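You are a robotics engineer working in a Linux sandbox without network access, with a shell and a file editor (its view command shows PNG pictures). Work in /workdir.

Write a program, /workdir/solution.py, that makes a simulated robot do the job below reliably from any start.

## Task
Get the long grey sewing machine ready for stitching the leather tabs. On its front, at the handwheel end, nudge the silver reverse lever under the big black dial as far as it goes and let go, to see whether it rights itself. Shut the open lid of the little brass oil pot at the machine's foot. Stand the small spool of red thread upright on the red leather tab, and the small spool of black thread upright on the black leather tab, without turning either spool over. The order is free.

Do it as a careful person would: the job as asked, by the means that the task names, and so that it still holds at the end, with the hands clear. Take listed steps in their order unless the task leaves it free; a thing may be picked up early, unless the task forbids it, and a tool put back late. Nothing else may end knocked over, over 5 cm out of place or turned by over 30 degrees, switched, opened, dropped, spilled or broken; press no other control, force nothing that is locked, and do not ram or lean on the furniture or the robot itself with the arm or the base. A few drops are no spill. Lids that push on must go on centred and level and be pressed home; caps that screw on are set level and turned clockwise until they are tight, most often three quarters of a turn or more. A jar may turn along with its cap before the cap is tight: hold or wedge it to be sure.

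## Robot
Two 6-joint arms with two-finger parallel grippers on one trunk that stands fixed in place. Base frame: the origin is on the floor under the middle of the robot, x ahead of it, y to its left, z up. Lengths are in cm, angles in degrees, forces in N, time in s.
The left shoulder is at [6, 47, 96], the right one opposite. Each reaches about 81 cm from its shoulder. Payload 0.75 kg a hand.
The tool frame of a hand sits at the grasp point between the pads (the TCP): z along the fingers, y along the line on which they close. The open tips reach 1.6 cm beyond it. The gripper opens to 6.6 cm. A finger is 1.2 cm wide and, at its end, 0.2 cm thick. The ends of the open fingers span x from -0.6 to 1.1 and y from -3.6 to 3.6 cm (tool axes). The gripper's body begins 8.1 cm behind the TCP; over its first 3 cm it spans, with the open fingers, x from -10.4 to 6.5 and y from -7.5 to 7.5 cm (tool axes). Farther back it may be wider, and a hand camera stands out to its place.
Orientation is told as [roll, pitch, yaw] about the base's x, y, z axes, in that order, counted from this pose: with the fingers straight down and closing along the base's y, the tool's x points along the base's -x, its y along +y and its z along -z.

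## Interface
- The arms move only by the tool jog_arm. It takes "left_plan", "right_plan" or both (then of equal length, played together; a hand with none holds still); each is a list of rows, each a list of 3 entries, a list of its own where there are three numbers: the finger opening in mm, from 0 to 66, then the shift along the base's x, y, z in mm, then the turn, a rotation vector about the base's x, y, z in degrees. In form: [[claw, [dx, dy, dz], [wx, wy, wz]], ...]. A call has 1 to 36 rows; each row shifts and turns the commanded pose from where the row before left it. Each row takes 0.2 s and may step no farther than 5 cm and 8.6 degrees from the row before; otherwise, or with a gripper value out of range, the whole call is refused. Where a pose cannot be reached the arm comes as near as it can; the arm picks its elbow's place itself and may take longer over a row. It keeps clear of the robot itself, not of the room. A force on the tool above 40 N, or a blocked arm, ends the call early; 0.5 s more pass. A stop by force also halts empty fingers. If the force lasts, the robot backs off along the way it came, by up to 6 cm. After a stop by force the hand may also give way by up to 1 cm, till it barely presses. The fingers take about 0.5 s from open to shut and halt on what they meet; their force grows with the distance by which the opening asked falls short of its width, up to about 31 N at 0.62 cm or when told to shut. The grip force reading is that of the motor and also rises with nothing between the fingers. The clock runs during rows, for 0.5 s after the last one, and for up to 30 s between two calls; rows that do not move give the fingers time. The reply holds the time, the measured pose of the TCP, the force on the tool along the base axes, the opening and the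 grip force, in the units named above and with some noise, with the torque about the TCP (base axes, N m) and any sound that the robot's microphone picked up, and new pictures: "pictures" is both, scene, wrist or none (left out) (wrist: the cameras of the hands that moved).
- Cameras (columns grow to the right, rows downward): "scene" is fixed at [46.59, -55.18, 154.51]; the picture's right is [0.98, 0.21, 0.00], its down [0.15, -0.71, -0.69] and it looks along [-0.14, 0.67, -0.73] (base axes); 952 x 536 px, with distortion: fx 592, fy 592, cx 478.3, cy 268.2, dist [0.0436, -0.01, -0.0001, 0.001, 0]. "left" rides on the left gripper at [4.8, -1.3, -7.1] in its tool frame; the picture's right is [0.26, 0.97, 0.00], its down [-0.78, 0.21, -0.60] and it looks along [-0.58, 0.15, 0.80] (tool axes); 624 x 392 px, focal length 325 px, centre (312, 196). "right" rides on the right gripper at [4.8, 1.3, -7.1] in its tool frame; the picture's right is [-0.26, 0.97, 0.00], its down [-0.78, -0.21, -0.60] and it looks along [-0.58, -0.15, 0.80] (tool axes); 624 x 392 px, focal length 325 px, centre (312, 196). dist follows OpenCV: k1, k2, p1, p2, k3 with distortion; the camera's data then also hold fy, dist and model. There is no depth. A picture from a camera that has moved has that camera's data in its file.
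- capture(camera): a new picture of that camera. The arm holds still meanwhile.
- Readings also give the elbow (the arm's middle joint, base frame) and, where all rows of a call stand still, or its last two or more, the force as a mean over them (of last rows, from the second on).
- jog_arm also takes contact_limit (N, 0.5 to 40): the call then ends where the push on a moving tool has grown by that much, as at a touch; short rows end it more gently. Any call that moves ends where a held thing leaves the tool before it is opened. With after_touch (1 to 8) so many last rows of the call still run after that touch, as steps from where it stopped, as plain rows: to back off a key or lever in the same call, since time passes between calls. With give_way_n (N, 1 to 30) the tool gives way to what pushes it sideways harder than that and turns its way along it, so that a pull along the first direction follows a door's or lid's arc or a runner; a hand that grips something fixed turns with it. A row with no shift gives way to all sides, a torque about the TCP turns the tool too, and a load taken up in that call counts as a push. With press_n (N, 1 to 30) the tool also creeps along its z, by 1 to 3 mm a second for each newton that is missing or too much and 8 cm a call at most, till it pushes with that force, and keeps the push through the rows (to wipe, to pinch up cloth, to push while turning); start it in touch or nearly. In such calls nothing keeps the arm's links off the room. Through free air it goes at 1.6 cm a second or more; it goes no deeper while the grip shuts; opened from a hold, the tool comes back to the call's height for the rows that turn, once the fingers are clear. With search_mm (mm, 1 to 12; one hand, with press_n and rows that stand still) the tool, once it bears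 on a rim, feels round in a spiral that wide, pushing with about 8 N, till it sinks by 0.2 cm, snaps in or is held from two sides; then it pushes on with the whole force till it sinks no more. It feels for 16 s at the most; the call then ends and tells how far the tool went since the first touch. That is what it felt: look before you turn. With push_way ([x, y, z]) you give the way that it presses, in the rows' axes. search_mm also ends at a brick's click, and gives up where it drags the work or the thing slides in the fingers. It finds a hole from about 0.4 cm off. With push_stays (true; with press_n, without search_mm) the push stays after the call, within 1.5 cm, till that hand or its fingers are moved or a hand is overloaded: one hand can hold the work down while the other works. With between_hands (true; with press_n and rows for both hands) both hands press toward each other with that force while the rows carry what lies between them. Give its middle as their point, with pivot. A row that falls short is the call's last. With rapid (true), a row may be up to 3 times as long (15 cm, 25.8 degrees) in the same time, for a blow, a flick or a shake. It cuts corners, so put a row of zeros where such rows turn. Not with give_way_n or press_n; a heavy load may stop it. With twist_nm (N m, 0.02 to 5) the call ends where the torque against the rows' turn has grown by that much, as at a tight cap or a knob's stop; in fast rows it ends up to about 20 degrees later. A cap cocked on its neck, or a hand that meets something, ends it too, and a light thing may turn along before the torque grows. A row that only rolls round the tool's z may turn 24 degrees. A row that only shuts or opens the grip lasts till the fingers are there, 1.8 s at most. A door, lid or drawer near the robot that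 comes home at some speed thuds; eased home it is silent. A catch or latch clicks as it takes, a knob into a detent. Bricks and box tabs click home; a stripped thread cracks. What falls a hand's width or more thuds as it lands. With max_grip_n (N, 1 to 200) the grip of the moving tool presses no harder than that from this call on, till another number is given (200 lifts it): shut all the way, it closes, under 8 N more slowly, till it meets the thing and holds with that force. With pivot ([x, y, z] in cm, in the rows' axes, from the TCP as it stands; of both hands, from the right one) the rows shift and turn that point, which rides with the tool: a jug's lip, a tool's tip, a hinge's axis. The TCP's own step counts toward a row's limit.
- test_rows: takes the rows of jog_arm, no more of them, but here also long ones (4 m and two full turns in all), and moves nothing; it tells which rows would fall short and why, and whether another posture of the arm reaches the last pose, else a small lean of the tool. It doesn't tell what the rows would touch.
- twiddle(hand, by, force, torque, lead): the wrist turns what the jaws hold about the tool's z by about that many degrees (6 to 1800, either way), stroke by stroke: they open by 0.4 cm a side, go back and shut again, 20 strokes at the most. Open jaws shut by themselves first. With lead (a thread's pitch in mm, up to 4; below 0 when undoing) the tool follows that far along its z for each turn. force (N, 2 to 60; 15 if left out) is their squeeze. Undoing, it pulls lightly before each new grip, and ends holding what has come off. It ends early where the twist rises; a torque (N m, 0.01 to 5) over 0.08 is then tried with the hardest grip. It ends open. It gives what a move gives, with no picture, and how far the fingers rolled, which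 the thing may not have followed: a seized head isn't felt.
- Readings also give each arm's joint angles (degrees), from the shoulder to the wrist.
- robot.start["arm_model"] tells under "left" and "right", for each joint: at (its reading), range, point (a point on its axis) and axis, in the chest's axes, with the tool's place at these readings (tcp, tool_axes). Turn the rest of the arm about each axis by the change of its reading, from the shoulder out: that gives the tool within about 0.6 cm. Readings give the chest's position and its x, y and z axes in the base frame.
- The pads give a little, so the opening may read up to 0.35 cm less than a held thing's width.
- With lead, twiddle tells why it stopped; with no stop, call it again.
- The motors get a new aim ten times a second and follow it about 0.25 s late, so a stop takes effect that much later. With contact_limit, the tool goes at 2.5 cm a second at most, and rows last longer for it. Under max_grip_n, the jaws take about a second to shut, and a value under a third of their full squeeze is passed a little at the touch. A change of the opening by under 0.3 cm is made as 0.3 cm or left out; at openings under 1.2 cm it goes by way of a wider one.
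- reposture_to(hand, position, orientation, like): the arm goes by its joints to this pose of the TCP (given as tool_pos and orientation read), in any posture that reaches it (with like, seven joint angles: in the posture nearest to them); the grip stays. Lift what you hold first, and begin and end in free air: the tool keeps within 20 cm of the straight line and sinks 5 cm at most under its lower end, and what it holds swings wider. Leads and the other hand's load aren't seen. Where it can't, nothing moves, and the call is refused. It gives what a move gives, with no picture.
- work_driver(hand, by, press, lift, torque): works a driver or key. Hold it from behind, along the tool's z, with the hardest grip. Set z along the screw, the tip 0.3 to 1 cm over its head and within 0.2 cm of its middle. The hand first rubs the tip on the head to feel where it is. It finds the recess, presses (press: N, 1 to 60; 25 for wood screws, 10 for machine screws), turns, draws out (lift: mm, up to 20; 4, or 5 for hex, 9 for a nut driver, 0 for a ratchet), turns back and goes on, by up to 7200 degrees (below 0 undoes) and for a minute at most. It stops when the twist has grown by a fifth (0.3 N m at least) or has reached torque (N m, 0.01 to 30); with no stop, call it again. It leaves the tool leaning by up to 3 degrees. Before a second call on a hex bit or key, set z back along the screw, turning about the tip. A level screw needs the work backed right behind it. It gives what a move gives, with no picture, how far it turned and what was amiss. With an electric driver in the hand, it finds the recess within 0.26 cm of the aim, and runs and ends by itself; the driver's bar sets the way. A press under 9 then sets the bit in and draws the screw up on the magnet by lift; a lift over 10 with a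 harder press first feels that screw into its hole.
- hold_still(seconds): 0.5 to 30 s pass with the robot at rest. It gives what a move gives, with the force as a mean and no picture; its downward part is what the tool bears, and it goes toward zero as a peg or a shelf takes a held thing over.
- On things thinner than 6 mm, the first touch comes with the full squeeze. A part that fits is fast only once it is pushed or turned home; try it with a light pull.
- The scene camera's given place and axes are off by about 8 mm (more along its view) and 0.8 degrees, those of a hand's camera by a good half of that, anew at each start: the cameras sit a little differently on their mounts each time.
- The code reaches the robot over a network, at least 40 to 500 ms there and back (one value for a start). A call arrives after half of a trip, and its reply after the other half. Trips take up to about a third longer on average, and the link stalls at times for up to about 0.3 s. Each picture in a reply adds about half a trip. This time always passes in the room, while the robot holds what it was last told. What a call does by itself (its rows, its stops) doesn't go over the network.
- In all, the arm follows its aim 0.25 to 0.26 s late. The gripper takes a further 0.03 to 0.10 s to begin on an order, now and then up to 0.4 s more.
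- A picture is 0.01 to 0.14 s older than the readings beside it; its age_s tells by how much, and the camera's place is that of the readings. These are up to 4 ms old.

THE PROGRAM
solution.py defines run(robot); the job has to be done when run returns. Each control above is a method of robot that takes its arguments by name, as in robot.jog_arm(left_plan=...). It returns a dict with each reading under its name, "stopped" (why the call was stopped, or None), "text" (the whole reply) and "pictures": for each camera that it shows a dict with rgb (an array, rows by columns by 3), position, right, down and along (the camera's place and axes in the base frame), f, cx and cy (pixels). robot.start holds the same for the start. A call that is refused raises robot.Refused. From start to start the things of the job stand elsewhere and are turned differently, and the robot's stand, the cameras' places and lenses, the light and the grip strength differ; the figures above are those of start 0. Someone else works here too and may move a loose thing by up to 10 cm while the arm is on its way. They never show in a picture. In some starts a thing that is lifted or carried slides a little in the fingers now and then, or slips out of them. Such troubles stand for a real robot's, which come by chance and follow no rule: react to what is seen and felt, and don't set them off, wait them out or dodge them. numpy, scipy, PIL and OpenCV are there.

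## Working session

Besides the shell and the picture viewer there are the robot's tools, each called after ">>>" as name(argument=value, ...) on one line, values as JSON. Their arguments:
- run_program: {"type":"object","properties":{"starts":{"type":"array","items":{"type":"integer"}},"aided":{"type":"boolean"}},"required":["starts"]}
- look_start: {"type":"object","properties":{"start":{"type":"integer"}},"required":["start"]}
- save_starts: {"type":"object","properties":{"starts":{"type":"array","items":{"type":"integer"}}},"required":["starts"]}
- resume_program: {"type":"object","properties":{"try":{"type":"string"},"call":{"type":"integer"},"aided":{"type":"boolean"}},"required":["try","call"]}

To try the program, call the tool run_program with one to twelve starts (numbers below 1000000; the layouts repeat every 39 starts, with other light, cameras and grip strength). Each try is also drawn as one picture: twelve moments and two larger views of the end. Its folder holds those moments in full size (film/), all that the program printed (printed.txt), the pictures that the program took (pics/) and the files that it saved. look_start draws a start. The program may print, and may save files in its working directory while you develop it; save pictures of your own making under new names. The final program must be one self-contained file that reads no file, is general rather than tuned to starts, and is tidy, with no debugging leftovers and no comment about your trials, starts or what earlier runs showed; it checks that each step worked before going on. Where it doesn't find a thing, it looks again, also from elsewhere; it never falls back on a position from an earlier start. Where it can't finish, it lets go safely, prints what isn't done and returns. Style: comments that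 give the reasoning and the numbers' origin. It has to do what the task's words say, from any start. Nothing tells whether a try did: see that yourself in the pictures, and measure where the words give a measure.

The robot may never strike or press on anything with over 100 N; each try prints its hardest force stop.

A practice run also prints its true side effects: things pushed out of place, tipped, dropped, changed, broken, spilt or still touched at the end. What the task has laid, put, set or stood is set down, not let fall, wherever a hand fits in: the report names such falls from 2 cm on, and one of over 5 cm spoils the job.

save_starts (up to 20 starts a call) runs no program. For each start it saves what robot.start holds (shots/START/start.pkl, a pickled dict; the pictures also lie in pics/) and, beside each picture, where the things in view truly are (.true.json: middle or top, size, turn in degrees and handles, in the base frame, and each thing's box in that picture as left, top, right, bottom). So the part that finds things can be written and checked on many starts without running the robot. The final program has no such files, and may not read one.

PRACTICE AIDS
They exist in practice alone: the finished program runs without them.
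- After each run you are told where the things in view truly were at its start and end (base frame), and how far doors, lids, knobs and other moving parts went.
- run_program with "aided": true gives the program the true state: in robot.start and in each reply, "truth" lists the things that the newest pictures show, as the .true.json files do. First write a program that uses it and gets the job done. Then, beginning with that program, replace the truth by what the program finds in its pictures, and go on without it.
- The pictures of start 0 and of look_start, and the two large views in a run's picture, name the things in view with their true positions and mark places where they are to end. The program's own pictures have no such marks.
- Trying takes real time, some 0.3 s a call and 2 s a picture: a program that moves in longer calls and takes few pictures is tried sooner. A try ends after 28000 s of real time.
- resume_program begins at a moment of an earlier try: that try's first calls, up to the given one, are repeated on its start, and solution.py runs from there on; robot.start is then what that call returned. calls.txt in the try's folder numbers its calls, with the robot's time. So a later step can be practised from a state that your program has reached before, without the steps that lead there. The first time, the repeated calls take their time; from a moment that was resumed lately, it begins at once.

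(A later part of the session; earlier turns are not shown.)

View /workdir/view/ends020.png

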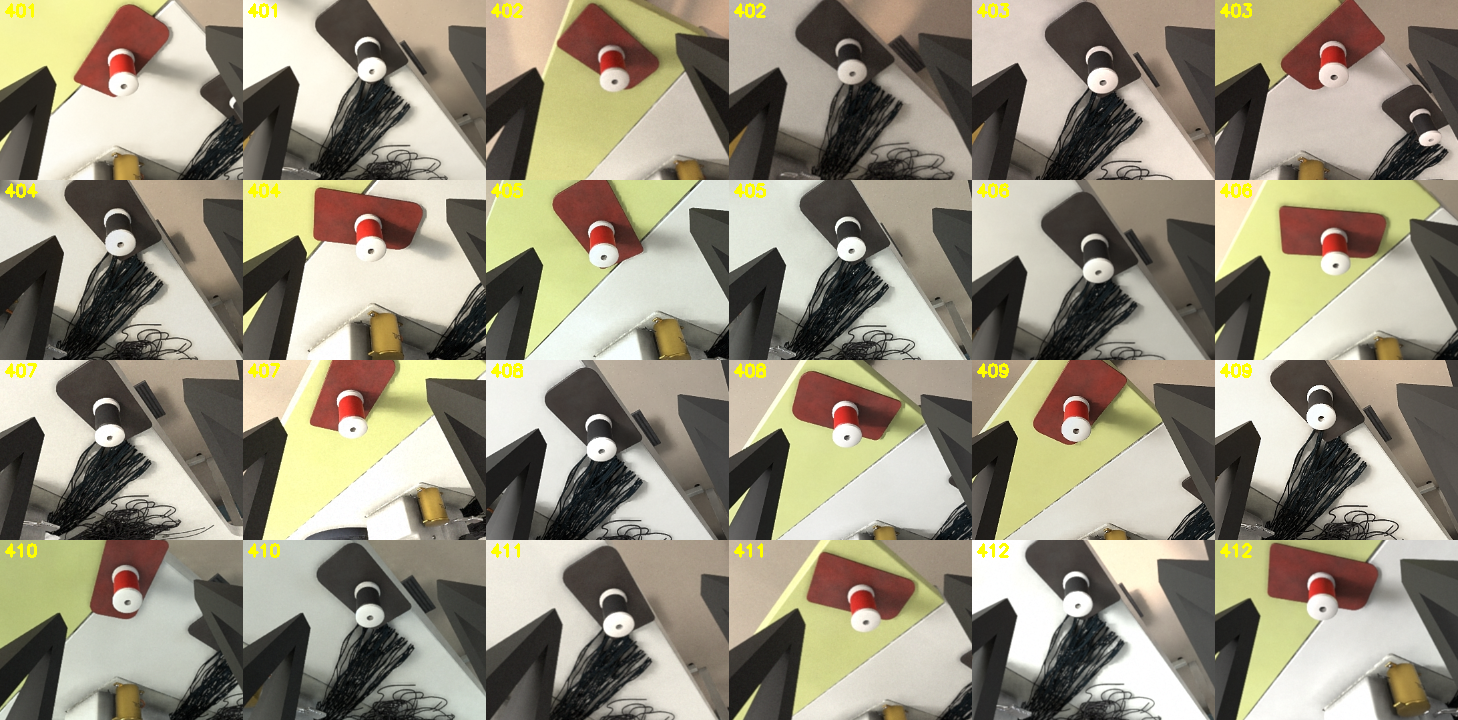

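>>> run_program(starts=[7823,7824,7825,7826,7827,7828,7829,7830,7831,7832,7833,7834])

```text
start 7823: the program ran to its end; ended at 166 s after 118 calls; force stops 0; side effects: none; picture: runs/021_start7823/film.png
truly, at the start (base frame, cm): reverse lever middle [52.8, 7.5, 87.1], turned to -0.0 degrees (shut 0.0, open 22.0); oil reservoir lid middle [53.3, 0.1, 91.2], turned to 110.0 degrees (shut 0.0, open 110.0); thread spool middle [42.7, -29.3, 84.1], turned -95.0 degrees; leather tab middle [35.8, -18.1, 82.1], turned -38.0 degrees; thread spool middle [45.0, -9.5, 84.1], turned -50.0 degrees; leather tab middle [32.0, -3.0, 82.3], turned -180.0 degrees; thread take-up lever middle [56.4, 67.1, 100.9], turned to 0.0 degrees (shut 0.0, open 45.0); thread tension knob middle [55.6, 63.6, 96.7], turned to 120.0 degrees (shut 0.0, open 240.0); handwheel middle [61.2, -11.2, 98.4], turned to 0.0 degrees (shut 0.0, open 360.0); loose elastic cord middle [44.6, 54.2, 82.2]; loose elastic cord middle [44.4, 49.5, 82.1]; stitch length dial middle [54.8, 7.5, 92.5], turned to 60.0 degrees (shut 0.0, open 120.0); presser foot middle [63.1, 71.6, 85.8], slid to 0.79 (shut 0.0, open 1.1)
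truly, at the end (base frame, cm): reverse lever middle [52.8, 7.5, 87.1], turned to -0.0 degrees (shut 0.0, open 22.0); oil reservoir lid middle [53.3, -3.5, 88.6], turned to -0.0 degrees (shut 0.0, open 110.0); thread spool middle [35.3, -18.6, 84.4], turned -76.0 degrees; leather tab middle [35.8, -18.1, 82.1], turned -38.0 degrees; thread spool middle [31.9, -2.8, 84.6], turned -34.0 degrees; leather tab middle [32.1, -3.0, 82.3], turned 179.0 degrees; loose elastic cord middle [44.4, 49.5, 82.1]; wound bobbin middle [62.2, 22.9, 105.0], turned 90.0 degrees; bobbin winder latch middle [63.7, 25.0, 105.0], turned to 0.0 degrees (shut 0.0, open 46.0)
truly, parts that move: reverse lever turns from 0 (shut) to 22 (open) degrees: -0 at the start, -0 to 22 on the way, -0 at the end; oil reservoir lid turns from 0 (shut) to 110 (open) degrees: 110 at the start, -0 to 110 on the way, -0 at the end; thread take-up lever turns from 0 (shut) to 45 (open) degrees: 0 at the start, 0 to 0 on the way, 0 at the end; thread tension knob turns from 0 (shut) to 240 (open) degrees: 120 at the start, 120 to 120 on the way, 120 at the end; handwheel turns from 0 (shut) to 360 (open) degrees: 0 at the start, 0 to 0 on the way, 0 at the end; stitch length dial turns from 0 (shut) to 120 (open) degrees: 60 at the start, 60 to 60 on the way, 60 at the end; presser foot slides from 0 (shut) to 11 (open) mm: 7.9 at the start, 7.9 to 7.9 on the way, 7.9 at the end; bobbin winder latch turns from 0 (shut) to 46 (open) degrees: 0 at the start, 0 to 0 on the way, 0 at the end
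The reverse lever went to its stop and was let go; it righted itself.
The oil pot is shut.
Both spools stand on their tabs.
The machine is ready.

start 7824: the program ran to its end; ended at 179 s after 124 calls; force stops 0; side effects: none; picture: runs/021_start7824/film.png
truly, at the start (base frame, cm): reverse lever middle [52.8, 12.5, 87.1], turned to -0.0 degrees (shut 0.0, open 22.0); oil reservoir lid middle [53.3, 5.1, 91.2], turned to 110.0 degrees (shut 0.0, open 110.0); thread spool middle [38.1, -27.2, 84.1], turned -51.0 degrees; leather tab middle [34.4, -10.6, 82.1], turned -35.0 degrees; thread spool middle [51.9, -12.9, 84.1], turned -33.0 degrees; leather tab middle [32.0, 2.0, 82.3], turned -180.0 degrees; thread take-up lever middle [56.4, 72.1, 100.9], turned to 0.0 degrees (shut 0.0, open 45.0); thread tension knob middle [55.6, 68.6, 96.7], turned to 120.0 degrees (shut 0.0, open 240.0); handwheel middle [61.2, -6.2, 98.4], turned to 0.0 degrees (shut 0.0, open 360.0); loose elastic cord middle [44.6, 59.2, 82.2]; loose elastic cord middle [44.4, 54.5, 82.1]; stitch length dial middle [54.8, 12.5, 92.5], turned to 60.0 degrees (shut 0.0, open 120.0)
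truly, at the end (base frame, cm): reverse lever middle [52.8, 12.5, 87.1], turned to -0.0 degrees (shut 0.0, open 22.0); oil reservoir lid middle [53.3, 1.5, 88.6], turned to -0.0 degrees (shut 0.0, open 110.0); thread spool middle [34.6, -10.5, 84.4], turned -29.0 degrees; leather tab middle [34.4, -10.6, 82.1], turned -35.0 degrees; thread spool middle [32.0, 2.2, 84.6], turned -13.0 degrees; leather tab middle [32.1, 2.0, 82.3], turned 178.0 degrees; loose elastic cord middle [44.4, 54.5, 82.1]; loose elastic cord middle [44.6, 59.2, 82.2]; thread tension knob middle [55.6, 68.6, 96.7], turned to 120.0 degrees (shut 0.0, open 240.0); thread take-up lever middle [56.4, 72.1, 100.9], turned to 0.0 degrees (shut 0.0, open 45.0); thin cord middle [53.2, 24.4, 82.7]; thin cord middle [53.3, 24.4, 82.4]; thin cord middle [53.4, 24.1, 82.7]; thin cord middle [53.3, 24.1, 82.4]; elastic cord middle [62.5, 37.4, 83.4]; elastic cord middle [62.8, 41.0, 82.6]
truly, parts that move: reverse lever turns from 0 (shut) to 22 (open) degrees: -0 at the start, -0 to 22 on the way, -0 at the end; oil reservoir lid turns from 0 (shut) to 110 (open) degrees: 110 at the start, -0 to 110 on the way, -0 at the end; thread take-up lever turns from 0 (shut) to 45 (open) degrees: 0 at the start, 0 to 0 on the way, 0 at the end; thread tension knob turns from 0 (shut) to 240 (open) degrees: 120 at the start, 120 to 120 on the way, 120 at the end; handwheel turns from 0 (shut) to 360 (open) degrees: 0 at the start, 0 to 0 on the way, 0 at the end; stitch length dial turns from 0 (shut) to 120 (open) degrees: 60 at the start, 60 to 60 on the way, 60 at the end; bobbin winder latch turns from 0 (shut) to 46 (open) degrees: 0 at the start, 0 to 0 on the way, 0 at the end; winder tension knob turns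 from 0 (shut) to 180 (open) degrees: 90 at the start, 90 to 90 on the way, 90 at the end
The reverse lever went to its stop and was let go; it righted itself.
The oil pot is shut.
Both spools stand on their tabs.
The machine is ready.

start 7825: the program ran to its end; ended at 176 s after 126 calls; force stops 0; side effects: none; picture: runs/021_start7825/film.png
truly, at the start (base frame, cm): reverse lever middle [57.8, 12.5, 87.1], turned to -0.0 degrees (shut 0.0, open 22.0); oil reservoir lid middle [58.3, 5.1, 91.2], turned to 110.0 degrees (shut 0.0, open 110.0); thread spool middle [58.0, -21.9, 84.1], turned -41.0 degrees; leather tab middle [43.8, -7.5, 82.1], turned -79.0 degrees; thread spool middle [53.2, -10.9, 84.1], turned 27.0 degrees; leather tab middle [37.0, 2.0, 82.3], turned -180.0 degrees; thread tension knob middle [60.6, 68.6, 96.7], turned to 120.0 degrees (shut 0.0, open 240.0); loose elastic cord middle [49.6, 59.2, 82.2]; loose elastic cord middle [49.4, 54.5, 82.1]; handwheel middle [66.2, -6.2, 98.4], turned to 0.0 degrees (shut 0.0, open 360.0); presser foot middle [68.1, 76.6, 85.8], slid to 0.79 (shut 0.0, open 1.1); bobbin slide plate middle [65.4, 80.0, 82.1], slid to 0.0 (shut 0.0, open 5.0); stitch length dial middle [59.8, 12.5, 92.5], turned to 60.0 degrees (shut 0.0, open 120.0)
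truly, at the end (base frame, cm): reverse lever middle [57.8, 12.5, 87.1], turned to -0.0 degrees (shut 0.0, open 22.0); oil reservoir lid middle [58.3, 1.5, 88.6], turned to -0.0 degrees (shut 0.0, open 110.0); thread spool middle [43.2, -7.4, 84.4], turned -21.0 degrees; leather tab middle [43.8, -7.5, 82.1], turned -79.0 degrees; thread spool middle [36.9, 2.3, 84.6], turned 22.0 degrees; leather tab middle [37.1, 2.2, 82.3], turned 180.0 degrees; loose elastic cord middle [49.4, 54.5, 82.1]; loose elastic cord middle [49.6, 59.2, 82.2]; thread tension knob middle [60.6, 68.6, 96.7], turned to 120.0 degrees (shut 0.0, open 240.0); wound bobbin middle [67.2, 27.9, 105.0], turned 90.0 degrees; bobbin winder latch middle [68.7, 30.0, 105.0], turned to 0.0 degrees (shut 0.0, open 46.0)
truly, parts that move: reverse lever turns from 0 (shut) to 22 (open) degrees: -0 at the start, -0 to 22 on the way, -0 at the end; oil reservoir lid turns from 0 (shut) to 110 (open) degrees: 110 at the start, -0 to 110 on the way, -0 at the end; thread tension knob turns from 0 (shut) to 240 (open) degrees: 120 at the start, 120 to 120 on the way, 120 at the end; handwheel turns from 0 (shut) to 360 (open) degrees: 0 at the start, 0 to 0 on the way, 0 at the end; presser foot slides from 0 (shut) to 11 (open) mm: 7.9 at the start, 7.9 to 7.9 on the way, 7.9 at the end; bobbin slide plate slides from 0 (shut) to 50 (open) mm: 0 at the start, 0 to 0 on the way, 0 at the end; stitch length dial turns from 0 (shut) to 120 (open) degrees: 60 at the start, 60 to 60 on the way, 60 at the end; bobbin winder latch turns from 0 (shut) to 46 (open) degrees: 0 at the start, 0 to 0 on the way, 0 at the end
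The reverse lever went to its stop and was let go; it righted itself.
The oil pot is shut.
Both spools stand on their tabs.
The machine is ready.

start 7826: the program ran to its end; ended at 259 s after 165 calls; force stops 0; side effects: none; picture: runs/021_start7826/film.png
truly, at the start (base frame, cm): reverse lever middle [57.8, 22.5, 87.1], turned to -0.0 degrees (shut 0.0, open 22.0); oil reservoir lid middle [58.3, 15.1, 91.2], turned to 110.0 degrees (shut 0.0, open 110.0); thread spool middle [46.4, -16.9, 84.1], turned 100.0 degrees; leather tab middle [40.4, -7.0, 82.1], turned 163.0 degrees; thread spool middle [58.4, -1.2, 84.1], turned 120.0 degrees; leather tab middle [37.0, 12.0, 82.3], turned -180.0 degrees; thread take-up lever middle [61.4, 82.1, 100.9], turned to 0.0 degrees (shut 0.0, open 45.0); thread tension knob middle [60.6, 78.6, 96.7], turned to 120.0 degrees (shut 0.0, open 240.0); loose elastic cord middle [49.6, 69.2, 82.2]; loose elastic cord middle [49.4, 64.5, 82.1]; handwheel middle [66.2, 3.8, 98.4], turned to 0.0 degrees (shut 0.0, open 360.0)
truly, at the end (base frame, cm): reverse lever middle [57.8, 22.5, 87.1], turned to -0.0 degrees (shut 0.0, open 22.0); oil reservoir lid middle [58.3, 11.5, 88.6], turned to -0.0 degrees (shut 0.0, open 110.0); thread spool middle [40.5, -6.4, 84.4], turned 113.0 degrees; leather tab middle [40.4, -7.0, 82.1], turned 163.0 degrees; thread spool middle [37.0, 12.1, 84.6], turned 147.0 degrees; wound bobbin middle [67.2, 37.9, 105.0], turned 90.0 degrees; bobbin winder latch middle [68.7, 40.0, 105.0], turned to 0.0 degrees (shut 0.0, open 46.0); loose elastic cord middle [49.4, 64.5, 82.1]; loose elastic cord middle [49.6, 69.2, 82.2]; thin cord middle [58.2, 34.4, 82.7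]; thin cord middle [58.4, 34.1, 82.7]; thin cord middle [58.3, 34.4, 82.4]; thin cord middle [58.3, 34.1, 82.4]; stitch length dial middle [59.8, 22.5, 92.5], turned to 60.0 degrees (shut 0.0, open 120.0); thin cord middle [58.3, 33.7, 82.2]; thin cord middle [58.5, 33.7, 82.4]
truly, parts that move: reverse lever turns from 0 (shut) to 22 (open) degrees: -0 at the start, -0 to 22 on the way, -0 at the end; oil reservoir lid turns from 0 (shut) to 110 (open) degrees: 110 at the start, -0 to 110 on the way, -0 at the end; thread take-up lever turns from 0 (shut) to 45 (open) degrees: 0 at the start, 0 to 0 on the way, 0 at the end; thread tension knob turns from 0 (shut) to 240 (open) degrees: 120 at the start, 120 to 120 on the way, 120 at the end; handwheel turns from 0 (shut) to 360 (open) degrees: 0 at the start, 0 to 0 on the way, 0 at the end; stitch length dial turns from 0 (shut) to 120 (open) degrees: 60 at the start, 60 to 60 on the way, 60 at the end; winder tension knob turns from 0 (shut) to 180 (open) degrees: 90 at the start, 90 to 90 on the way, 90 at the end; machine power switch turns from -12 (shut) to 12 (open) degrees: -12 at the start, -12 to -12 on the way, -12 at the end
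The reverse lever went to its stop and was let go; it righted itself.
The oil pot is shut.
Both spools stand on their tabs.
The machine is ready.

start 7827: the program ran to its end; ended at 189 s after 129 calls; force stops 0; side effects: none; picture: runs/021_start7827/film.png
truly, at the start (base frame, cm): reverse lever middle [57.8, 12.5, 87.1], turned to -0.0 degrees (shut 0.0, open 22.0); oil reservoir lid middle [58.3, 5.1, 91.2], turned to 110.0 degrees (shut 0.0, open 110.0); thread spool middle [60.3, -10.8, 84.1], turned -115.0 degrees; leather tab middle [42.2, -20.4, 82.1], turned -180.0 degrees; thread spool middle [49.7, -0.5, 84.1], turned -144.0 degrees; leather tab middle [37.0, 2.0, 82.3], turned -180.0 degrees; stitch length dial middle [59.8, 12.5, 92.5], turned to 60.0 degrees (shut 0.0, open 120.0); wound bobbin middle [67.2, 27.9, 105.0], turned 90.0 degrees; winder tension knob middle [69.6, 18.4, 107.7], turned to 90.0 degrees (shut 0.0, open 180.0); thin cord middle [58.7, 21.1, 82.8]; thin cord middle [58.7, 21.5, 82.9]; thin cord middle [59.1, 19.8, 83.0]; thin cord middle [58.9, 20.4, 82.9]; thin cord middle [58.8, 20.1, 82.7]; thin cord middle [58.6, 20.6, 82.5]; thin cord middle [59.2, 18.7, 82.8]
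truly, at the end (base frame, cm): reverse lever middle [57.8, 12.5, 87.1], turned to -0.0 degrees (shut 0.0, open 22.0); oil reservoir lid middle [58.3, 1.5, 88.6], turned to -0.0 degrees (shut 0.0, open 110.0); thread spool middle [42.4, -20.6, 84.4], turned -98.0 degrees; leather tab middle [42.2, -20.4, 82.1], turned -180.0 degrees; thread spool middle [36.6, 2.1, 84.6], turned -130.0 degrees; leather tab middle [37.0, 2.1, 82.3], turned -180.0 degrees; loose elastic cord middle [49.4, 54.5, 82.1]; loose elastic cord middle [49.6, 59.2, 82.2]; thread tension knob middle [60.6, 68.6, 96.7], turned to 120.0 degrees (shut 0.0, open 240.0); thread take-up lever middle [61.4, 72.1, 100.9], turned to 0.0 degrees (shut 0.0, open 45.0); wound bobbin middle [67.2, 27.9, 105.0], turned 90.0 degrees; bobbin winder latch middle [68.7, 30.0, 105.0], turned to 0.0 degrees (shut 0.0, open 46.0)
truly, parts that move: reverse lever turns from 0 (shut) to 22 (open) degrees: -0 at the start, -0 to 22 on the way, -0 at the end; oil reservoir lid turns from 0 (shut) to 110 (open) degrees: 110 at the start, -0 to 110 on the way, -0 at the end; stitch length dial turns from 0 (shut) to 120 (open) degrees: 60 at the start, 60 to 60 on the way, 60 at the end; winder tension knob turns from 0 (shut) to 180 (open) degrees: 90 at the start, 90 to 90 on the way, 90 at the end; bobbin winder latch turns from 0 (shut) to 46 (open) degrees: 0 at the start, 0 to 0 on the way, 0 at the end; handwheel turns from 0 (shut) to 360 (open) degrees: 0 at the start, 0 to 0 on the way, 0 at the end; machine power switch turns from -12 (shut) to 12 (open) degrees: -12 at the start, -12 to -12 on the way, -12 at the end; thread tension knob turns from 0 (shut) to 240 (open) degrees: 120 at the start, 120 to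 120 on the way, 120 at the end
The reverse lever went to its stop and was let go; it righted itself.
The oil pot is shut.
Both spools stand on their tabs.
The machine is ready.

start 7828: the program ran to its end; ended at 169 s after 118 calls; force stops 0; side effects: none; picture: runs/021_start7828/film.png
truly, at the start (base frame, cm): reverse lever middle [52.8, 17.5, 87.1], turned to -0.0 degrees (shut 0.0, open 22.0); oil reservoir lid middle [53.3, 10.1, 91.2], turned to 110.0 degrees (shut 0.0, open 110.0); thread spool middle [37.5, -4.1, 84.1], turned 55.0 degrees; leather tab middle [33.3, -18.7, 82.1], turned -150.0 degrees; thread spool middle [32.3, -1.9, 84.1], turned -98.0 degrees; leather tab middle [32.0, 7.0, 82.3], turned -180.0 degrees; stitch length dial middle [54.8, 17.5, 92.5], turned to 60.0 degrees (shut 0.0, open 120.0); winder tension knob middle [64.6, 23.4, 107.7], turned to 90.0 degrees (shut 0.0, open 180.0); handwheel middle [61.2, -1.2, 98.4], turned to 0.0 degrees (shut 0.0, open 360.0); wound bobbin middle [62.2, 32.9, 105.0], turned 90.0 degrees; thin cord middle [54.2, 23.7, 82.8]; thin cord middle [54.1, 24.8, 83.0]; thin cord middle [53.9, 25.4, 82.9]; thin cord middle [53.8, 25.1, 82.7]; thin cord middle [54.1, 24.2, 82.7]; thin cord middle [53.7, 26.1, 82.8]
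truly, at the end (base frame, cm): reverse lever middle [52.8, 17.5, 87.1], turned to -0.0 degrees (shut 0.0, open 22.0); oil reservoir lid middle [53.3, 6.5, 88.6], turned to -0.0 degrees (shut 0.0, open 110.0); leather tab middle [33.3, -18.7, 82.1], turned -150.0 degrees; thread spool middle [31.8, 7.4, 84.6], turned -44.0 degrees; leather tab middle [32.0, 7.0, 82.3], turned -180.0 degrees; loose elastic cord middle [44.4, 59.5, 82.1]; wound bobbin middle [62.2, 32.9, 105.0], turned 90.0 degrees; bobbin winder latch middle [63.7, 35.0, 105.0], turned to 0.0 degrees (shut 0.0, open 46.0); loose elastic cord middle [44.6, 64.2, 82.2]; thread tension knob middle [55.6, 73.6, 96.7], turned to 120.0 degrees (shut 0.0, open 240.0); thread take-up lever middle [56.4, 77.1, 100.9], turned to 0.0 degrees (shut 0.0, open 45.0); thin cord middle [53.2, 29.4, 82.7]; thin cord middle [53.3, 29.4, 82.4]; thin cord middle [53.4, 29.1, 82.7]; thin cord middle [53.3, 29.1, 82.4]; winder tension knob middle [64.6, 23.4, 107.7], turned to 90.0 degrees (shut 0.0, open 180.0)
truly, parts that move: reverse lever turns from 0 (shut) to 22 (open) degrees: -0 at the start, -0 to 22 on the way, -0 at the end; oil reservoir lid turns from 0 (shut) to 110 (open) degrees: 110 at the start, -0 to 110 on the way, -0 at the end; stitch length dial turns from 0 (shut) to 120 (open) degrees: 60 at the start, 60 to 60 on the way, 60 at the end; winder tension knob turns from 0 (shut) to 180 (open) degrees: 90 at the start, 90 to 90 on the way, 90 at the end; handwheel turns from 0 (shut) to 360 (open) degrees: 0 at the start, 0 to 0 on the way, 0 at the end; bobbin winder latch turns from 0 (shut) to 46 (open) degrees: 0 at the start, 0 to 0 on the way, 0 at the end; machine power switch turns from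 -12 (shut) to 12 (open) degrees: -12 at the start, -12 to -12 on the way, -12 at the end; thread tension knob turns from 0 (shut) to 240 (open) degrees: 120 at the start, 120 to 120 on the way, 120 at the end
The reverse lever went to its stop and was let go; it righted itself.
The oil pot is shut.
Both spools stand on their tabs.
The machine is ready.

start 7829: the program ran to its end; ended at 269 s after 163 calls; force stops 0; side effects: none; picture: runs/021_start7829/film.png
truly, at the start (base frame, cm): reverse lever middle [52.8, 27.5, 87.1], turned to -0.0 degrees (shut 0.0, open 22.0); oil reservoir lid middle [53.3, 20.1, 91.2], turned to 110.0 degrees (shut 0.0, open 110.0); thread spool middle [45.1, 7.3, 84.1], turned 107.0 degrees; leather tab middle [36.7, -4.1, 82.1], turned 96.0 degrees; thread spool middle [32.9, 3.4, 84.1], turned -96.0 degrees; leather tab middle [32.0, 17.0, 82.3], turned -180.0 degrees; stitch length dial middle [54.8, 27.5, 92.5], turned to 60.0 degrees (shut 0.0, open 120.0); winder tension knob middle [64.6, 33.5, 107.7], turned to 90.0 degrees (shut 0.0, open 180.0); wound bobbin middle [62.2, 42.9, 105.0], turned 90.0 degrees; handwheel middle [61.2, 8.8, 98.4], turned to 0.0 degrees (shut 0.0, open 360.0); bobbin winder latch middle [63.7, 45.0, 105.0], turned to 0.0 degrees (shut 0.0, open 46.0); thin cord middle [54.2, 33.7, 82.8]; thin cord middle [54.1, 34.8, 83.0]; thin cord middle [53.9, 35.5, 82.9]; thin cord middle [54.1, 34.2, 82.7]; thin cord middle [53.8, 35.1, 82.7]
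truly, at the end (base frame, cm): reverse lever middle [52.8, 27.5, 87.1], turned to -0.0 degrees (shut 0.0, open 22.0); oil reservoir lid middle [53.3, 16.5, 88.6], turned to -0.0 degrees (shut 0.0, open 110.0); thread spool middle [36.5, -4.1, 84.4], turned 127.0 degrees; leather tab middle [36.7, -4.1, 82.1], turned 96.0 degrees; thread spool middle [31.7, 16.9, 84.6], turned -88.0 degrees; leather tab middle [32.0, 16.8, 82.3], turned 180.0 degrees; wound bobbin middle [62.2, 42.9, 105.0], turned 90.0 degrees; bobbin winder latch middle [63.7, 45.0, 105.0], turned to 0.0 degrees (shut 0.0, open 46.0); stitch length dial middle [54.8, 27.5, 92.5], turned to 60.0 degrees (shut 0.0, open 120.0); winder tension knob middle [64.6, 33.5, 107.7], turned to 90.0 degrees (shut 0.0, open 180.0); thin cord middle [53.2, 39.4, 82.7]; thin cord middle [53.4, 39.1, 82.7]; thin cord middle [53.2, 39.5, 82.4]; thin cord middle [53.3, 39.1, 82.4]; thin cord middle [53.3, 38.7, 82.2]; thin cord middle [53.5, 38.8, 82.4]
truly, parts that move: reverse lever turns from 0 (shut) to 22 (open) degrees: -0 at the start, -0 to 22 on the way, -0 at the end; oil reservoir lid turns from 0 (shut) to 110 (open) degrees: 110 at the start, -0 to 110 on the way, -0 at the end; stitch length dial turns from 0 (shut) to 120 (open) degrees: 60 at the start, 60 to 60 on the way, 60 at the end; winder tension knob turns from 0 (shut) to 180 (open) degrees: 90 at the start, 90 to 90 on the way, 90 at the end; handwheel turns from 0 (shut) to 360 (open) degrees: 0 at the start, 0 to 0 on the way, 0 at the end; bobbin winder latch turns from 0 (shut) to 46 (open) degrees: 0 at the start, 0 to 0 on the way, 0 at the end; machine power switch turns from -12 (shut) to 12 (open) degrees: -12 at the start, -12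 to -12 on the way, -12 at the end
The reverse lever went to its stop and was let go; it righted itself.
The oil pot is shut.
Both spools stand on their tabs.
The machine is ready.

start 7830: the program ran to its end; ended at 222 s after 120 calls; force stops 0; side effects: none; picture: runs/021_start7830/film.png
truly, at the start (base frame, cm): reverse lever middle [52.8, 17.5, 87.1], turned to -0.0 degrees (shut 0.0, open 22.0); oil reservoir lid middle [53.3, 10.1, 91.2], turned to 110.0 degrees (shut 0.0, open 110.0); thread spool middle [59.9, -9.5, 84.1], turned 9.0 degrees; leather tab middle [47.6, -10.4, 82.1], turned 159.0 degrees; thread spool middle [38.6, 2.1, 84.1], turned -129.0 degrees; leather tab middle [32.0, 7.0, 82.3], turned -180.0 degrees; stitch length dial middle [54.8, 17.5, 92.5], turned to 60.0 degrees (shut 0.0, open 120.0); winder tension knob middle [64.6, 23.4, 107.7], turned to 90.0 degrees (shut 0.0, open 180.0); wound bobbin middle [62.2, 32.9, 105.0], turned 90.0 degrees; handwheel middle [61.2, -1.2, 98.4], turned to 0.0 degrees (shut 0.0, open 360.0); thin cord middle [54.1, 24.8, 83.0]; thin cord middle [53.7, 26.1, 82.8]; thin cord middle [53.9, 25.4, 82.9]; thin cord middle [54.2, 23.7, 82.8]; thin cord middle [53.7, 26.5, 82.9]; thin cord middle [53.8, 25.1, 82.7]
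truly, at the end (base frame, cm): reverse lever middle [52.8, 17.5, 87.1], turned to -0.0 degrees (shut 0.0, open 22.0); oil reservoir lid middle [53.3, 6.5, 88.6], turned to -0.0 degrees (shut 0.0, open 110.0); thread spool middle [48.3, -10.3, 84.4], turned 21.0 degrees; leather tab middle [47.6, -10.4, 82.1], turned 159.0 degrees; thread spool middle [31.9, 7.4, 84.6], turned -120.0 degrees; leather tab middle [32.1, 7.2, 82.3], turned 180.0 degrees; wound bobbin middle [62.2, 32.9, 105.0], turned 90.0 degrees; bobbin winder latch middle [63.7, 35.0, 105.0], turned to 0.0 degrees (shut 0.0, open 46.0); thin cord middle [53.2, 29.4, 82.7]; thin cord middle [53.3, 29.4, 82.4]; thin cord middle [53.4, 29.1, 82.7]; thin cord middle [53.3, 29.1, 82.4]; thin cord middle [53.3, 28.7, 82.2]; thin cord middle [53.5, 28.7, 82.4]; thin cord middle [53.6, 27.7, 82.6]; thin cord middle [53.7, 27.8, 82.5]
truly, parts that move: reverse lever turns from 0 (shut) to 22 (open) degrees: -0 at the start, -0 to 22 on the way, -0 at the end; oil reservoir lid turns from 0 (shut) to 110 (open) degrees: 110 at the start, -0 to 110 on the way, -0 at the end; stitch length dial turns from 0 (shut) to 120 (open) degrees: 60 at the start, 60 to 60 on the way, 60 at the end; winder tension knob turns from 0 (shut) to 180 (open) degrees: 90 at the start, 90 to 90 on the way, 90 at the end; handwheel turns from 0 (shut) to 360 (open) degrees: 0 at the start, 0 to 0 on the way, 0 at the end; bobbin winder latch turns from 0 (shut) to 46 (open) degrees: 0 at the start, 0 to 0 on the way, 0 at the end; machine power switch turns from -12 (shut) to 12 (open) degrees: -12 at the start, -12 to -12 on the way, -12 at the end
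The reverse lever went to its stop and was let go; it righted itself.
The oil pot is shut.
Both spools stand on their tabs.
The machine is ready.

start 7831: the program ran to its end; ended at 184 s after 124 calls; force stops 0; side effects: none; picture: runs/021_start7831/film.png
truly, at the start (base frame, cm): reverse lever middle [52.8, 17.5, 87.1], turned to -0.0 degrees (shut 0.0, open 22.0); oil reservoir lid middle [53.3, 10.1, 91.2], turned to 110.0 degrees (shut 0.0, open 110.0); thread spool middle [56.5, -17.0, 84.1], turned 146.0 degrees; leather tab middle [34.9, -21.0, 82.1], turned 130.0 degrees; thread spool middle [50.7, -10.6, 84.1], turned 44.0 degrees; leather tab middle [32.0, 7.0, 82.3], turned -180.0 degrees; stitch length dial middle [54.8, 17.5, 92.5], turned to 60.0 degrees (shut 0.0, open 120.0); handwheel middle [61.2, -1.2, 98.4], turned to 0.0 degrees (shut 0.0, open 360.0); winder tension knob middle [64.6, 23.4, 107.7], turned to 90.0 degrees (shut 0.0, open 180.0); thin cord middle [54.2, 23.7, 82.8]; thin cord middle [54.3, 23.8, 82.7]; thin cord middle [54.6, 22.7, 82.5]; thin cord middle [54.4, 22.9, 82.3]; thin cord middle [54.1, 24.2, 82.7]; thin cord middle [54.1, 24.8, 83.0]; thin cord middle [54.3, 23.6, 82.5]
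truly, at the end (base frame, cm): reverse lever middle [52.8, 17.5, 87.1], turned to -0.0 degrees (shut 0.0, open 22.0); oil reservoir lid middle [53.3, 6.5, 88.6], turned to -0.0 degrees (shut 0.0, open 110.0); thread spool middle [35.3, -20.7, 84.4], turned 157.0 degrees; leather tab middle [34.9, -21.0, 82.1], turned 130.0 degrees; thread spool middle [32.1, 7.3, 84.6], turned 95.0 degrees; leather tab middle [32.2, 7.0, 82.3], turned 179.0 degrees; loose elastic cord middle [44.4, 59.5, 82.1]; wound bobbin middle [62.2, 32.9, 105.0], turned 90.0 degrees; bobbin winder latch middle [63.7, 35.0, 105.0], turned to 0.0 degrees (shut 0.0, open 46.0); loose elastic cord middle [44.6, 64.2, 82.2]; thread tension knob middle [55.6, 73.6, 96.7], turned to 120.0 degrees (shut 0.0, open 240.0); thin cord middle [53.2, 29.4, 82.7]; thin cord middle [53.3, 29.4, 82.4]; thin cord middle [53.4, 29.1, 82.7]; thin cord middle [53.3, 29.1, 82.4]; winder tension knob middle [64.6, 23.4, 107.7], turned to 90.0 degrees (shut 0.0, open 180.0)
truly, parts that move: reverse lever turns from 0 (shut) to 22 (open) degrees: -0 at the start, -0 to 22 on the way, -0 at the end; oil reservoir lid turns from 0 (shut) to 110 (open) degrees: 110 at the start, -0 to 110 on the way, -0 at the end; stitch length dial turns from 0 (shut) to 120 (open) degrees: 60 at the start, 60 to 60 on the way, 60 at the end; handwheel turns from 0 (shut) to 360 (open) degrees: 0 at the start, 0 to 0 on the way, 0 at the end; winder tension knob turns from 0 (shut) to 180 (open) degrees: 90 at the start, 90 to 90 on the way, 90 at the end; bobbin winder latch turns from 0 (shut) to 46 (open) degrees: 0 at the start, 0 to 0 on the way, 0 at the end; machine power switch turns from -12 (shut) to 12 (open) degrees: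 -12 at the start, -12 to -12 on the way, -12 at the end; thread tension knob turns from 0 (shut) to 240 (open) degrees: 120 at the start, 120 to 120 on the way, 120 at the end
The reverse lever went to its stop and was let go; it righted itself.
The oil pot is shut.
Both spools stand on their tabs.
The machine is ready.

start 7832: the program ran to its end; ended at 230 s after 131 calls; force stops 0; side effects: none; picture: runs/021_start7832/film.png
truly, at the start (base frame, cm): reverse lever middle [52.8, 17.5, 87.1], turned to -0.0 degrees (shut 0.0, open 22.0); oil reservoir lid middle [53.3, 10.1, 91.2], turned to 110.0 degrees (shut 0.0, open 110.0); thread spool middle [55.7, -4.4, 84.1], turned 180.0 degrees; leather tab middle [34.4, -4.7, 82.1], turned -124.0 degrees; thread spool middle [41.5, -15.7, 84.1], turned -174.0 degrees; leather tab middle [32.0, 7.0, 82.3], turned -180.0 degrees; thread take-up lever middle [56.4, 77.1, 100.9], turned to 0.0 degrees (shut 0.0, open 45.0); thread tension knob middle [55.6, 73.6, 96.7], turned to 120.0 degrees (shut 0.0, open 240.0); loose elastic cord middle [44.6, 64.2, 82.2]; loose elastic cord middle [44.4, 59.5, 82.1]; handwheel middle [61.2, -1.2, 98.4], turned to 0.0 degrees (shut 0.0, open 360.0); stitch length dial middle [54.8, 17.5, 92.5], turned to 60.0 degrees (shut 0.0, open 120.0); presser foot middle [63.1, 81.6, 85.8], slid to 0.79 (shut 0.0, open 1.1); bobbin slide plate middle [60.4, 85.0, 82.1], slid to 0.0 (shut 0.0, open 5.0)
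truly, at the end (base frame, cm): reverse lever middle [52.8, 17.5, 87.1], turned to -0.0 degrees (shut 0.0, open 22.0); oil reservoir lid middle [53.3, 6.5, 88.6], turned to -0.0 degrees (shut 0.0, open 110.0); thread spool middle [34.9, -4.3, 84.4], turned -160.0 degrees; leather tab middle [34.4, -4.7, 82.1], turned -124.0 degrees; thread spool middle [32.0, 7.2, 84.6], turned -150.0 degrees; leather tab middle [32.1, 7.1, 82.3], turned 180.0 degrees; loose elastic cord middle [44.4, 59.5, 82.1]; wound bobbin middle [62.2, 32.9, 105.0], turned 90.0 degrees; bobbin winder latch middle [63.7, 35.0, 105.0], turned to 0.0 degrees (shut 0.0, open 46.0); loose elastic cord middle [44.6, 64.2, 82.2]; thread tension knob middle [55.6, 73.6, 96.7], turned to 120.0 degrees (shut 0.0, open 240.0); thread take-up lever middle [56.4, 77.1, 100.9], turned to 0.0 degrees (shut 0.0, open 45.0); thin cord middle [53.2, 29.4, 82.7]; thin cord middle [53.3, 29.4, 82.4]; thin cord middle [53.4, 29.1, 82.7]; thin cord middle [53.3, 29.1, 82.4]
truly, parts that move: reverse lever turns from 0 (shut) to 22 (open) degrees: -0 at the start, -0 to 22 on the way, -0 at the end; oil reservoir lid turns from 0 (shut) to 110 (open) degrees: 110 at the start, -0 to 110 on the way, -0 at the end; thread take-up lever turns from 0 (shut) to 45 (open) degrees: 0 at the start, 0 to 0 on the way, 0 at the end; thread tension knob turns from 0 (shut) to 240 (open) degrees: 120 at the start, 120 to 120 on the way, 120 at the end; handwheel turns from 0 (shut) to 360 (open) degrees: 0 at the start, 0 to 0 on the way, 0 at the end; stitch length dial turns from 0 (shut) to 120 (open) degrees: 60 at the start, 60 to 60 on the way, 60 at the end; presser foot slides from 0 (shut) to 11 (open) mm: 7.9 at the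 start, 7.9 to 7.9 on the way, 7.9 at the end; bobbin slide plate slides from 0 (shut) to 50 (open) mm: 0 at the start, 0 to 0 on the way, 0 at the end
The reverse lever went to its stop and was let go; it righted itself.
The oil pot is shut.
Trouble: the red spool is not where it was expected.
Both spools stand on their tabs.
The machine is ready.

start 7833: the program ran to its end; ended at 232 s after 129 calls; force stops 0; side effects: none; picture: runs/021_start7833/film.png
truly, at the start (base frame, cm): reverse lever middle [52.8, 27.5, 87.1], turned to -0.0 degrees (shut 0.0, open 22.0); oil reservoir lid middle [53.3, 20.1, 91.2], turned to 110.0 degrees (shut 0.0, open 110.0); thread spool middle [59.8, -6.3, 84.1], turned -174.0 degrees; leather tab middle [34.9, -7.9, 82.1], turned -103.0 degrees; thread spool middle [46.2, 15.7, 84.1], turned 69.0 degrees; leather tab middle [32.0, 17.0, 82.3], turned -180.0 degrees; wound bobbin middle [62.2, 42.9, 105.0], turned 90.0 degrees; winder tension knob middle [64.6, 33.4, 107.7], turned to 90.0 degrees (shut 0.0, open 180.0); stitch length dial middle [54.8, 27.5, 92.5], turned to 60.0 degrees (shut 0.0, open 120.0); bobbin winder latch middle [63.7, 45.0, 105.0], turned to 0.0 degrees (shut 0.0, open 46.0); thin cord middle [53.7, 36.5, 82.9]; thin cord middle [53.2, 39.4, 82.7]; thin cord middle [53.7, 36.1, 82.8]; thin cord middle [53.4, 39.1, 82.7]; thin cord middle [53.9, 35.4, 82.9]; thin cord middle [53.6, 37.7, 82.6]
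truly, at the end (base frame, cm): oil reservoir lid middle [53.3, 16.5, 88.6], turned to -0.0 degrees (shut 0.0, open 110.0); thread spool middle [31.7, 17.1, 84.6], turned 39.0 degrees; leather tab middle [32.2, 16.8, 82.3], turned 179.0 degrees; wound bobbin middle [62.2, 42.9, 105.0], turned 90.0 degrees; bobbin winder latch middle [63.7, 45.0, 105.0], turned to 0.0 degrees (shut 0.0, open 46.0); winder tension knob middle [64.6, 33.4, 107.7], turned to 90.0 degrees (shut 0.0, open 180.0); thin cord middle [53.7, 36.1, 82.8]; thin cord middle [53.9, 35.4, 82.9]; thin cord middle [53.6, 35.6, 82.5]; thin cord middle [53.8, 35.1, 82.7]; thin cord middle [54.0, 35.3, 82.6]; thin cord middle [54.0, 35.5, 82.3]; loose elastic cord middle [44.4, 69.5, 82.1]; thin cord middle [54.0, 34.5, 82.5]; thin cord middle [54.1, 34.2, 82.7]; thin cord middle [54.2, 33.6, 82.8]
truly, parts that move: reverse lever turns from 0 (shut) to 22 (open) degrees: -0 at the start, -0 to 22 on the way, -0 at the end; oil reservoir lid turns from 0 (shut) to 110 (open) degrees: 110 at the start, -0 to 110 on the way, -0 at the end; winder tension knob turns from 0 (shut) to 180 (open) degrees: 90 at the start, 90 to 90 on the way, 90 at the end; stitch length dial turns from 0 (shut) to 120 (open) degrees: 60 at the start, 60 to 60 on the way, 60 at the end; bobbin winder latch turns from 0 (shut) to 46 (open) degrees: 0 at the start, 0 to 0 on the way, 0 at the end; handwheel turns from 0 (shut) to 360 (open) degrees: 0 at the start, 0 to 0 on the way, 0 at the end; machine power switch turns from -12 (shut) to 12 (open) degrees: -12 at the start, -12 to -12 on the way, -12 at the end
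The reverse lever went to its stop and was let go; it righted itself.
The oil pot is shut.
Both spools stand on their tabs.
The machine is ready.

start 7834: the program ran to its end; ended at 198 s after 126 calls; force stops 0; side effects: none; picture: runs/021_start7834/film.png
truly, at the start (base frame, cm): reverse lever middle [57.8, 22.5, 87.1], turned to -0.0 degrees (shut 0.0, open 22.0); oil reservoir lid middle [58.3, 15.1, 91.2], turned to 110.0 degrees (shut 0.0, open 110.0); thread spool middle [60.3, -6.0, 84.1], turned 31.0 degrees; leather tab middle [38.8, -12.8, 82.1], turned -175.0 degrees; thread spool middle [53.2, -3.0, 84.1], turned 11.0 degrees; leather tab middle [37.0, 12.0, 82.3], turned -180.0 degrees; thread take-up lever middle [61.4, 82.1, 100.9], turned to 0.0 degrees (shut 0.0, open 45.0); thread tension knob middle [60.6, 78.6, 96.7], turned to 120.0 degrees (shut 0.0, open 240.0); loose elastic cord middle [49.6, 69.2, 82.2]; loose elastic cord middle [49.4, 64.5, 82.1]; walking foot screw middle [66.0, 87.1, 105.5], turned to 120.0 degrees (shut 0.0, open 240.0); foot pressure screw middle [66.9, 85.2, 106.7], turned to 120.0 degrees (shut 0.0, open 240.0); handwheel middle [66.2, 3.8, 98.4], turned to 0.0 degrees (shut 0.0, open 360.0); needle bar middle [66.6, 86.6, 88.6], slid to 0.0 (shut 0.0, open 2.8)
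truly, at the end (base frame, cm): reverse lever middle [57.8, 22.5, 87.1], turned to -0.0 degrees (shut 0.0, open 22.0); oil reservoir lid middle [58.3, 11.5, 88.6], turned to -0.0 degrees (shut 0.0, open 110.0); thread spool middle [39.2, -13.0, 84.4], turned 68.0 degrees; leather tab middle [38.9, -12.8, 82.1], turned -175.0 degrees; thread spool middle [36.4, 12.0, 84.6], turned 45.0 degrees; leather tab middle [37.0, 12.0, 82.3], turned -180.0 degrees; wound bobbin middle [67.2, 37.9, 105.0], turned 90.0 degrees; loose elastic cord middle [49.4, 64.5, 82.1]; bobbin winder latch middle [68.7, 40.0, 105.0], turned to 0.0 degrees (shut 0.0, open 46.0); loose elastic cord middle [49.6, 69.2, 82.2]; thin cord middle [58.2, 34.4, 82.7]; thin cord middle [58.4, 34.1, 82.7]; thin cord middle [58.3, 34.4, 82.4]; thin cord middle [58.3, 34.1, 82.4]; thin cord middle [58.3, 33.7, 82.2]; stitch length dial middle [59.8, 22.5, 92.5], turned to 60.0 degrees (shut 0.0, open 120.0)
truly, parts that move: reverse lever turns from 0 (shut) to 22 (open) degrees: -0 at the start, -0 to 22 on the way, -0 at the end; oil reservoir lid turns from 0 (shut) to 110 (open) degrees: 110 at the start, -0 to 110 on the way, -0 at the end; thread take-up lever turns from 0 (shut) to 45 (open) degrees: 0 at the start, 0 to 0 on the way, 0 at the end; thread tension knob turns from 0 (shut) to 240 (open) degrees: 120 at the start, 120 to 120 on the way, 120 at the end; walking foot screw turns from 0 (shut) to 240 (open) degrees: 120 at the start, 120 to 120 on the way, 120 at the end; foot pressure screw turns from 0 (shut) to 240 (open) degrees: 120 at the start, 120 to 120 on the way, 120 at the end; handwheel turns from 0 (shut) to 360 (open) degrees: 0 at the start, 0 to 0 on the way, 0 at the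 end; needle bar slides from 0 (shut) to 28 (open) mm: 0 at the start, 0 to 0 on the way, 0 at the end
The reverse lever went to its stop and was let go; it righted itself.
The oil pot is shut.
Both spools stand on their tabs.
The machine is ready.
```

```bash
cd /workdir && cmp solution.py dev/final_v3.py && cmp solution.py runs/021_start7834/solution.py && cmp solution.py runs/020_start401/solution.py && echo same && python3 - <<'EOF'
import glob, cv2, numpy as np
def tile(p, label):
    im=cv2.imread(p); im=cv2.resize(im[60:330,130:494],(243,180))
    cv2.putText(im,label,(4,16),0,0.55,(0,255,255),2); return im
tiles=[]
for r in sorted(glob.glob('runs/021_start*')):
    ps=sorted(glob.glob(r+'/pics/*.png'))[-2:]
    tiles.append(np.hstack([tile(p,r[-4:]) for p in ps]))
cv2.imwrite('view/ends021.png',np.vstack([np.hstack(tiles[i:i+3]) for i in range(0,12,3)]))
rows=[]
for s in ('7826','7829'):
    ps=sorted(glob.glob(f'runs/021_start{s}/pics/*.png'))[-24:]
    t=[cv2.resize(tile(p,s+' '+p.split('/')[-1][:3]),(182,135)) for p in ps]
    t+=[np.zeros_like(t[0])]*(24-len(t))
    rows+=[np.hstack(t[i:i+8]) for i in range(0,24,8)]
cv2.imwrite('view/long021.png',np.vstack(rows))
EOF
grep -c "max_grip_n" runs/02[01]_start*/calls.txt | sed 's/runs.//; s/.calls.txt//' | tr '\n' ' '; echo; grep -H Trouble runs/02[01]_start*/printed.txt; head -c 600 runs/021_start7826/calls.txt
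```

```text
same
020_start401:0 020_start402:0 020_start403:0 020_start404:0 020_start405:0 020_start406:0 020_start407:0 020_start408:0 020_start409:0 020_start410:0 020_start411:0 020_start412:0 021_start7823:0 021_start7824:0 021_start7825:0 021_start7826:0 021_start7827:0 021_start7828:0 021_start7829:0 021_start7830:0 021_start7831:0 021_start7832:0 021_start7833:0 021_start7834:0 
runs/020_start407/printed.txt:Trouble: the black spool is not where it was expected.
runs/021_start7832/printed.txt:Trouble: the red spool is not where it was expected.
1 3.1 s jog_arm
2 6.6 s jog_arm
3 7.6 s jog_arm
4 9.7 s jog_arm
5 10.7 s jog_arm
6 12.1 s jog_arm
7 13.0 s jog_arm
8 15.1 s jog_arm
9 16.1 s jog_arm
10 17.6 s jog_arm
11 19.2 s jog_arm
12 20.1 s jog_arm
13 21.3 s jog_arm
14 22.6 s jog_arm
15 24.0 s jog_arm
16 25.3 s jog_arm
17 26.7 s jog_arm
18 28.0 s jog_arm
19 29.4 s jog_arm
20 30.7 s jog_arm
21 32.1 s jog_arm
22 33.4 s jog_arm
23 34.8 s jog_arm
24 35.9 s jog_arm
25 39.5 s jog_arm
26 40.9 s jog_arm
27 41.8 s jog_arm
28 42.8 s jog_arm
29 44.8 s jog_arm
30 45.7 s jog_arm
31 47.5 s jog_arm
32 48.5 s jog_arm
33 50.0 s jog_arm
34 51.8 s jog_arm
3
```

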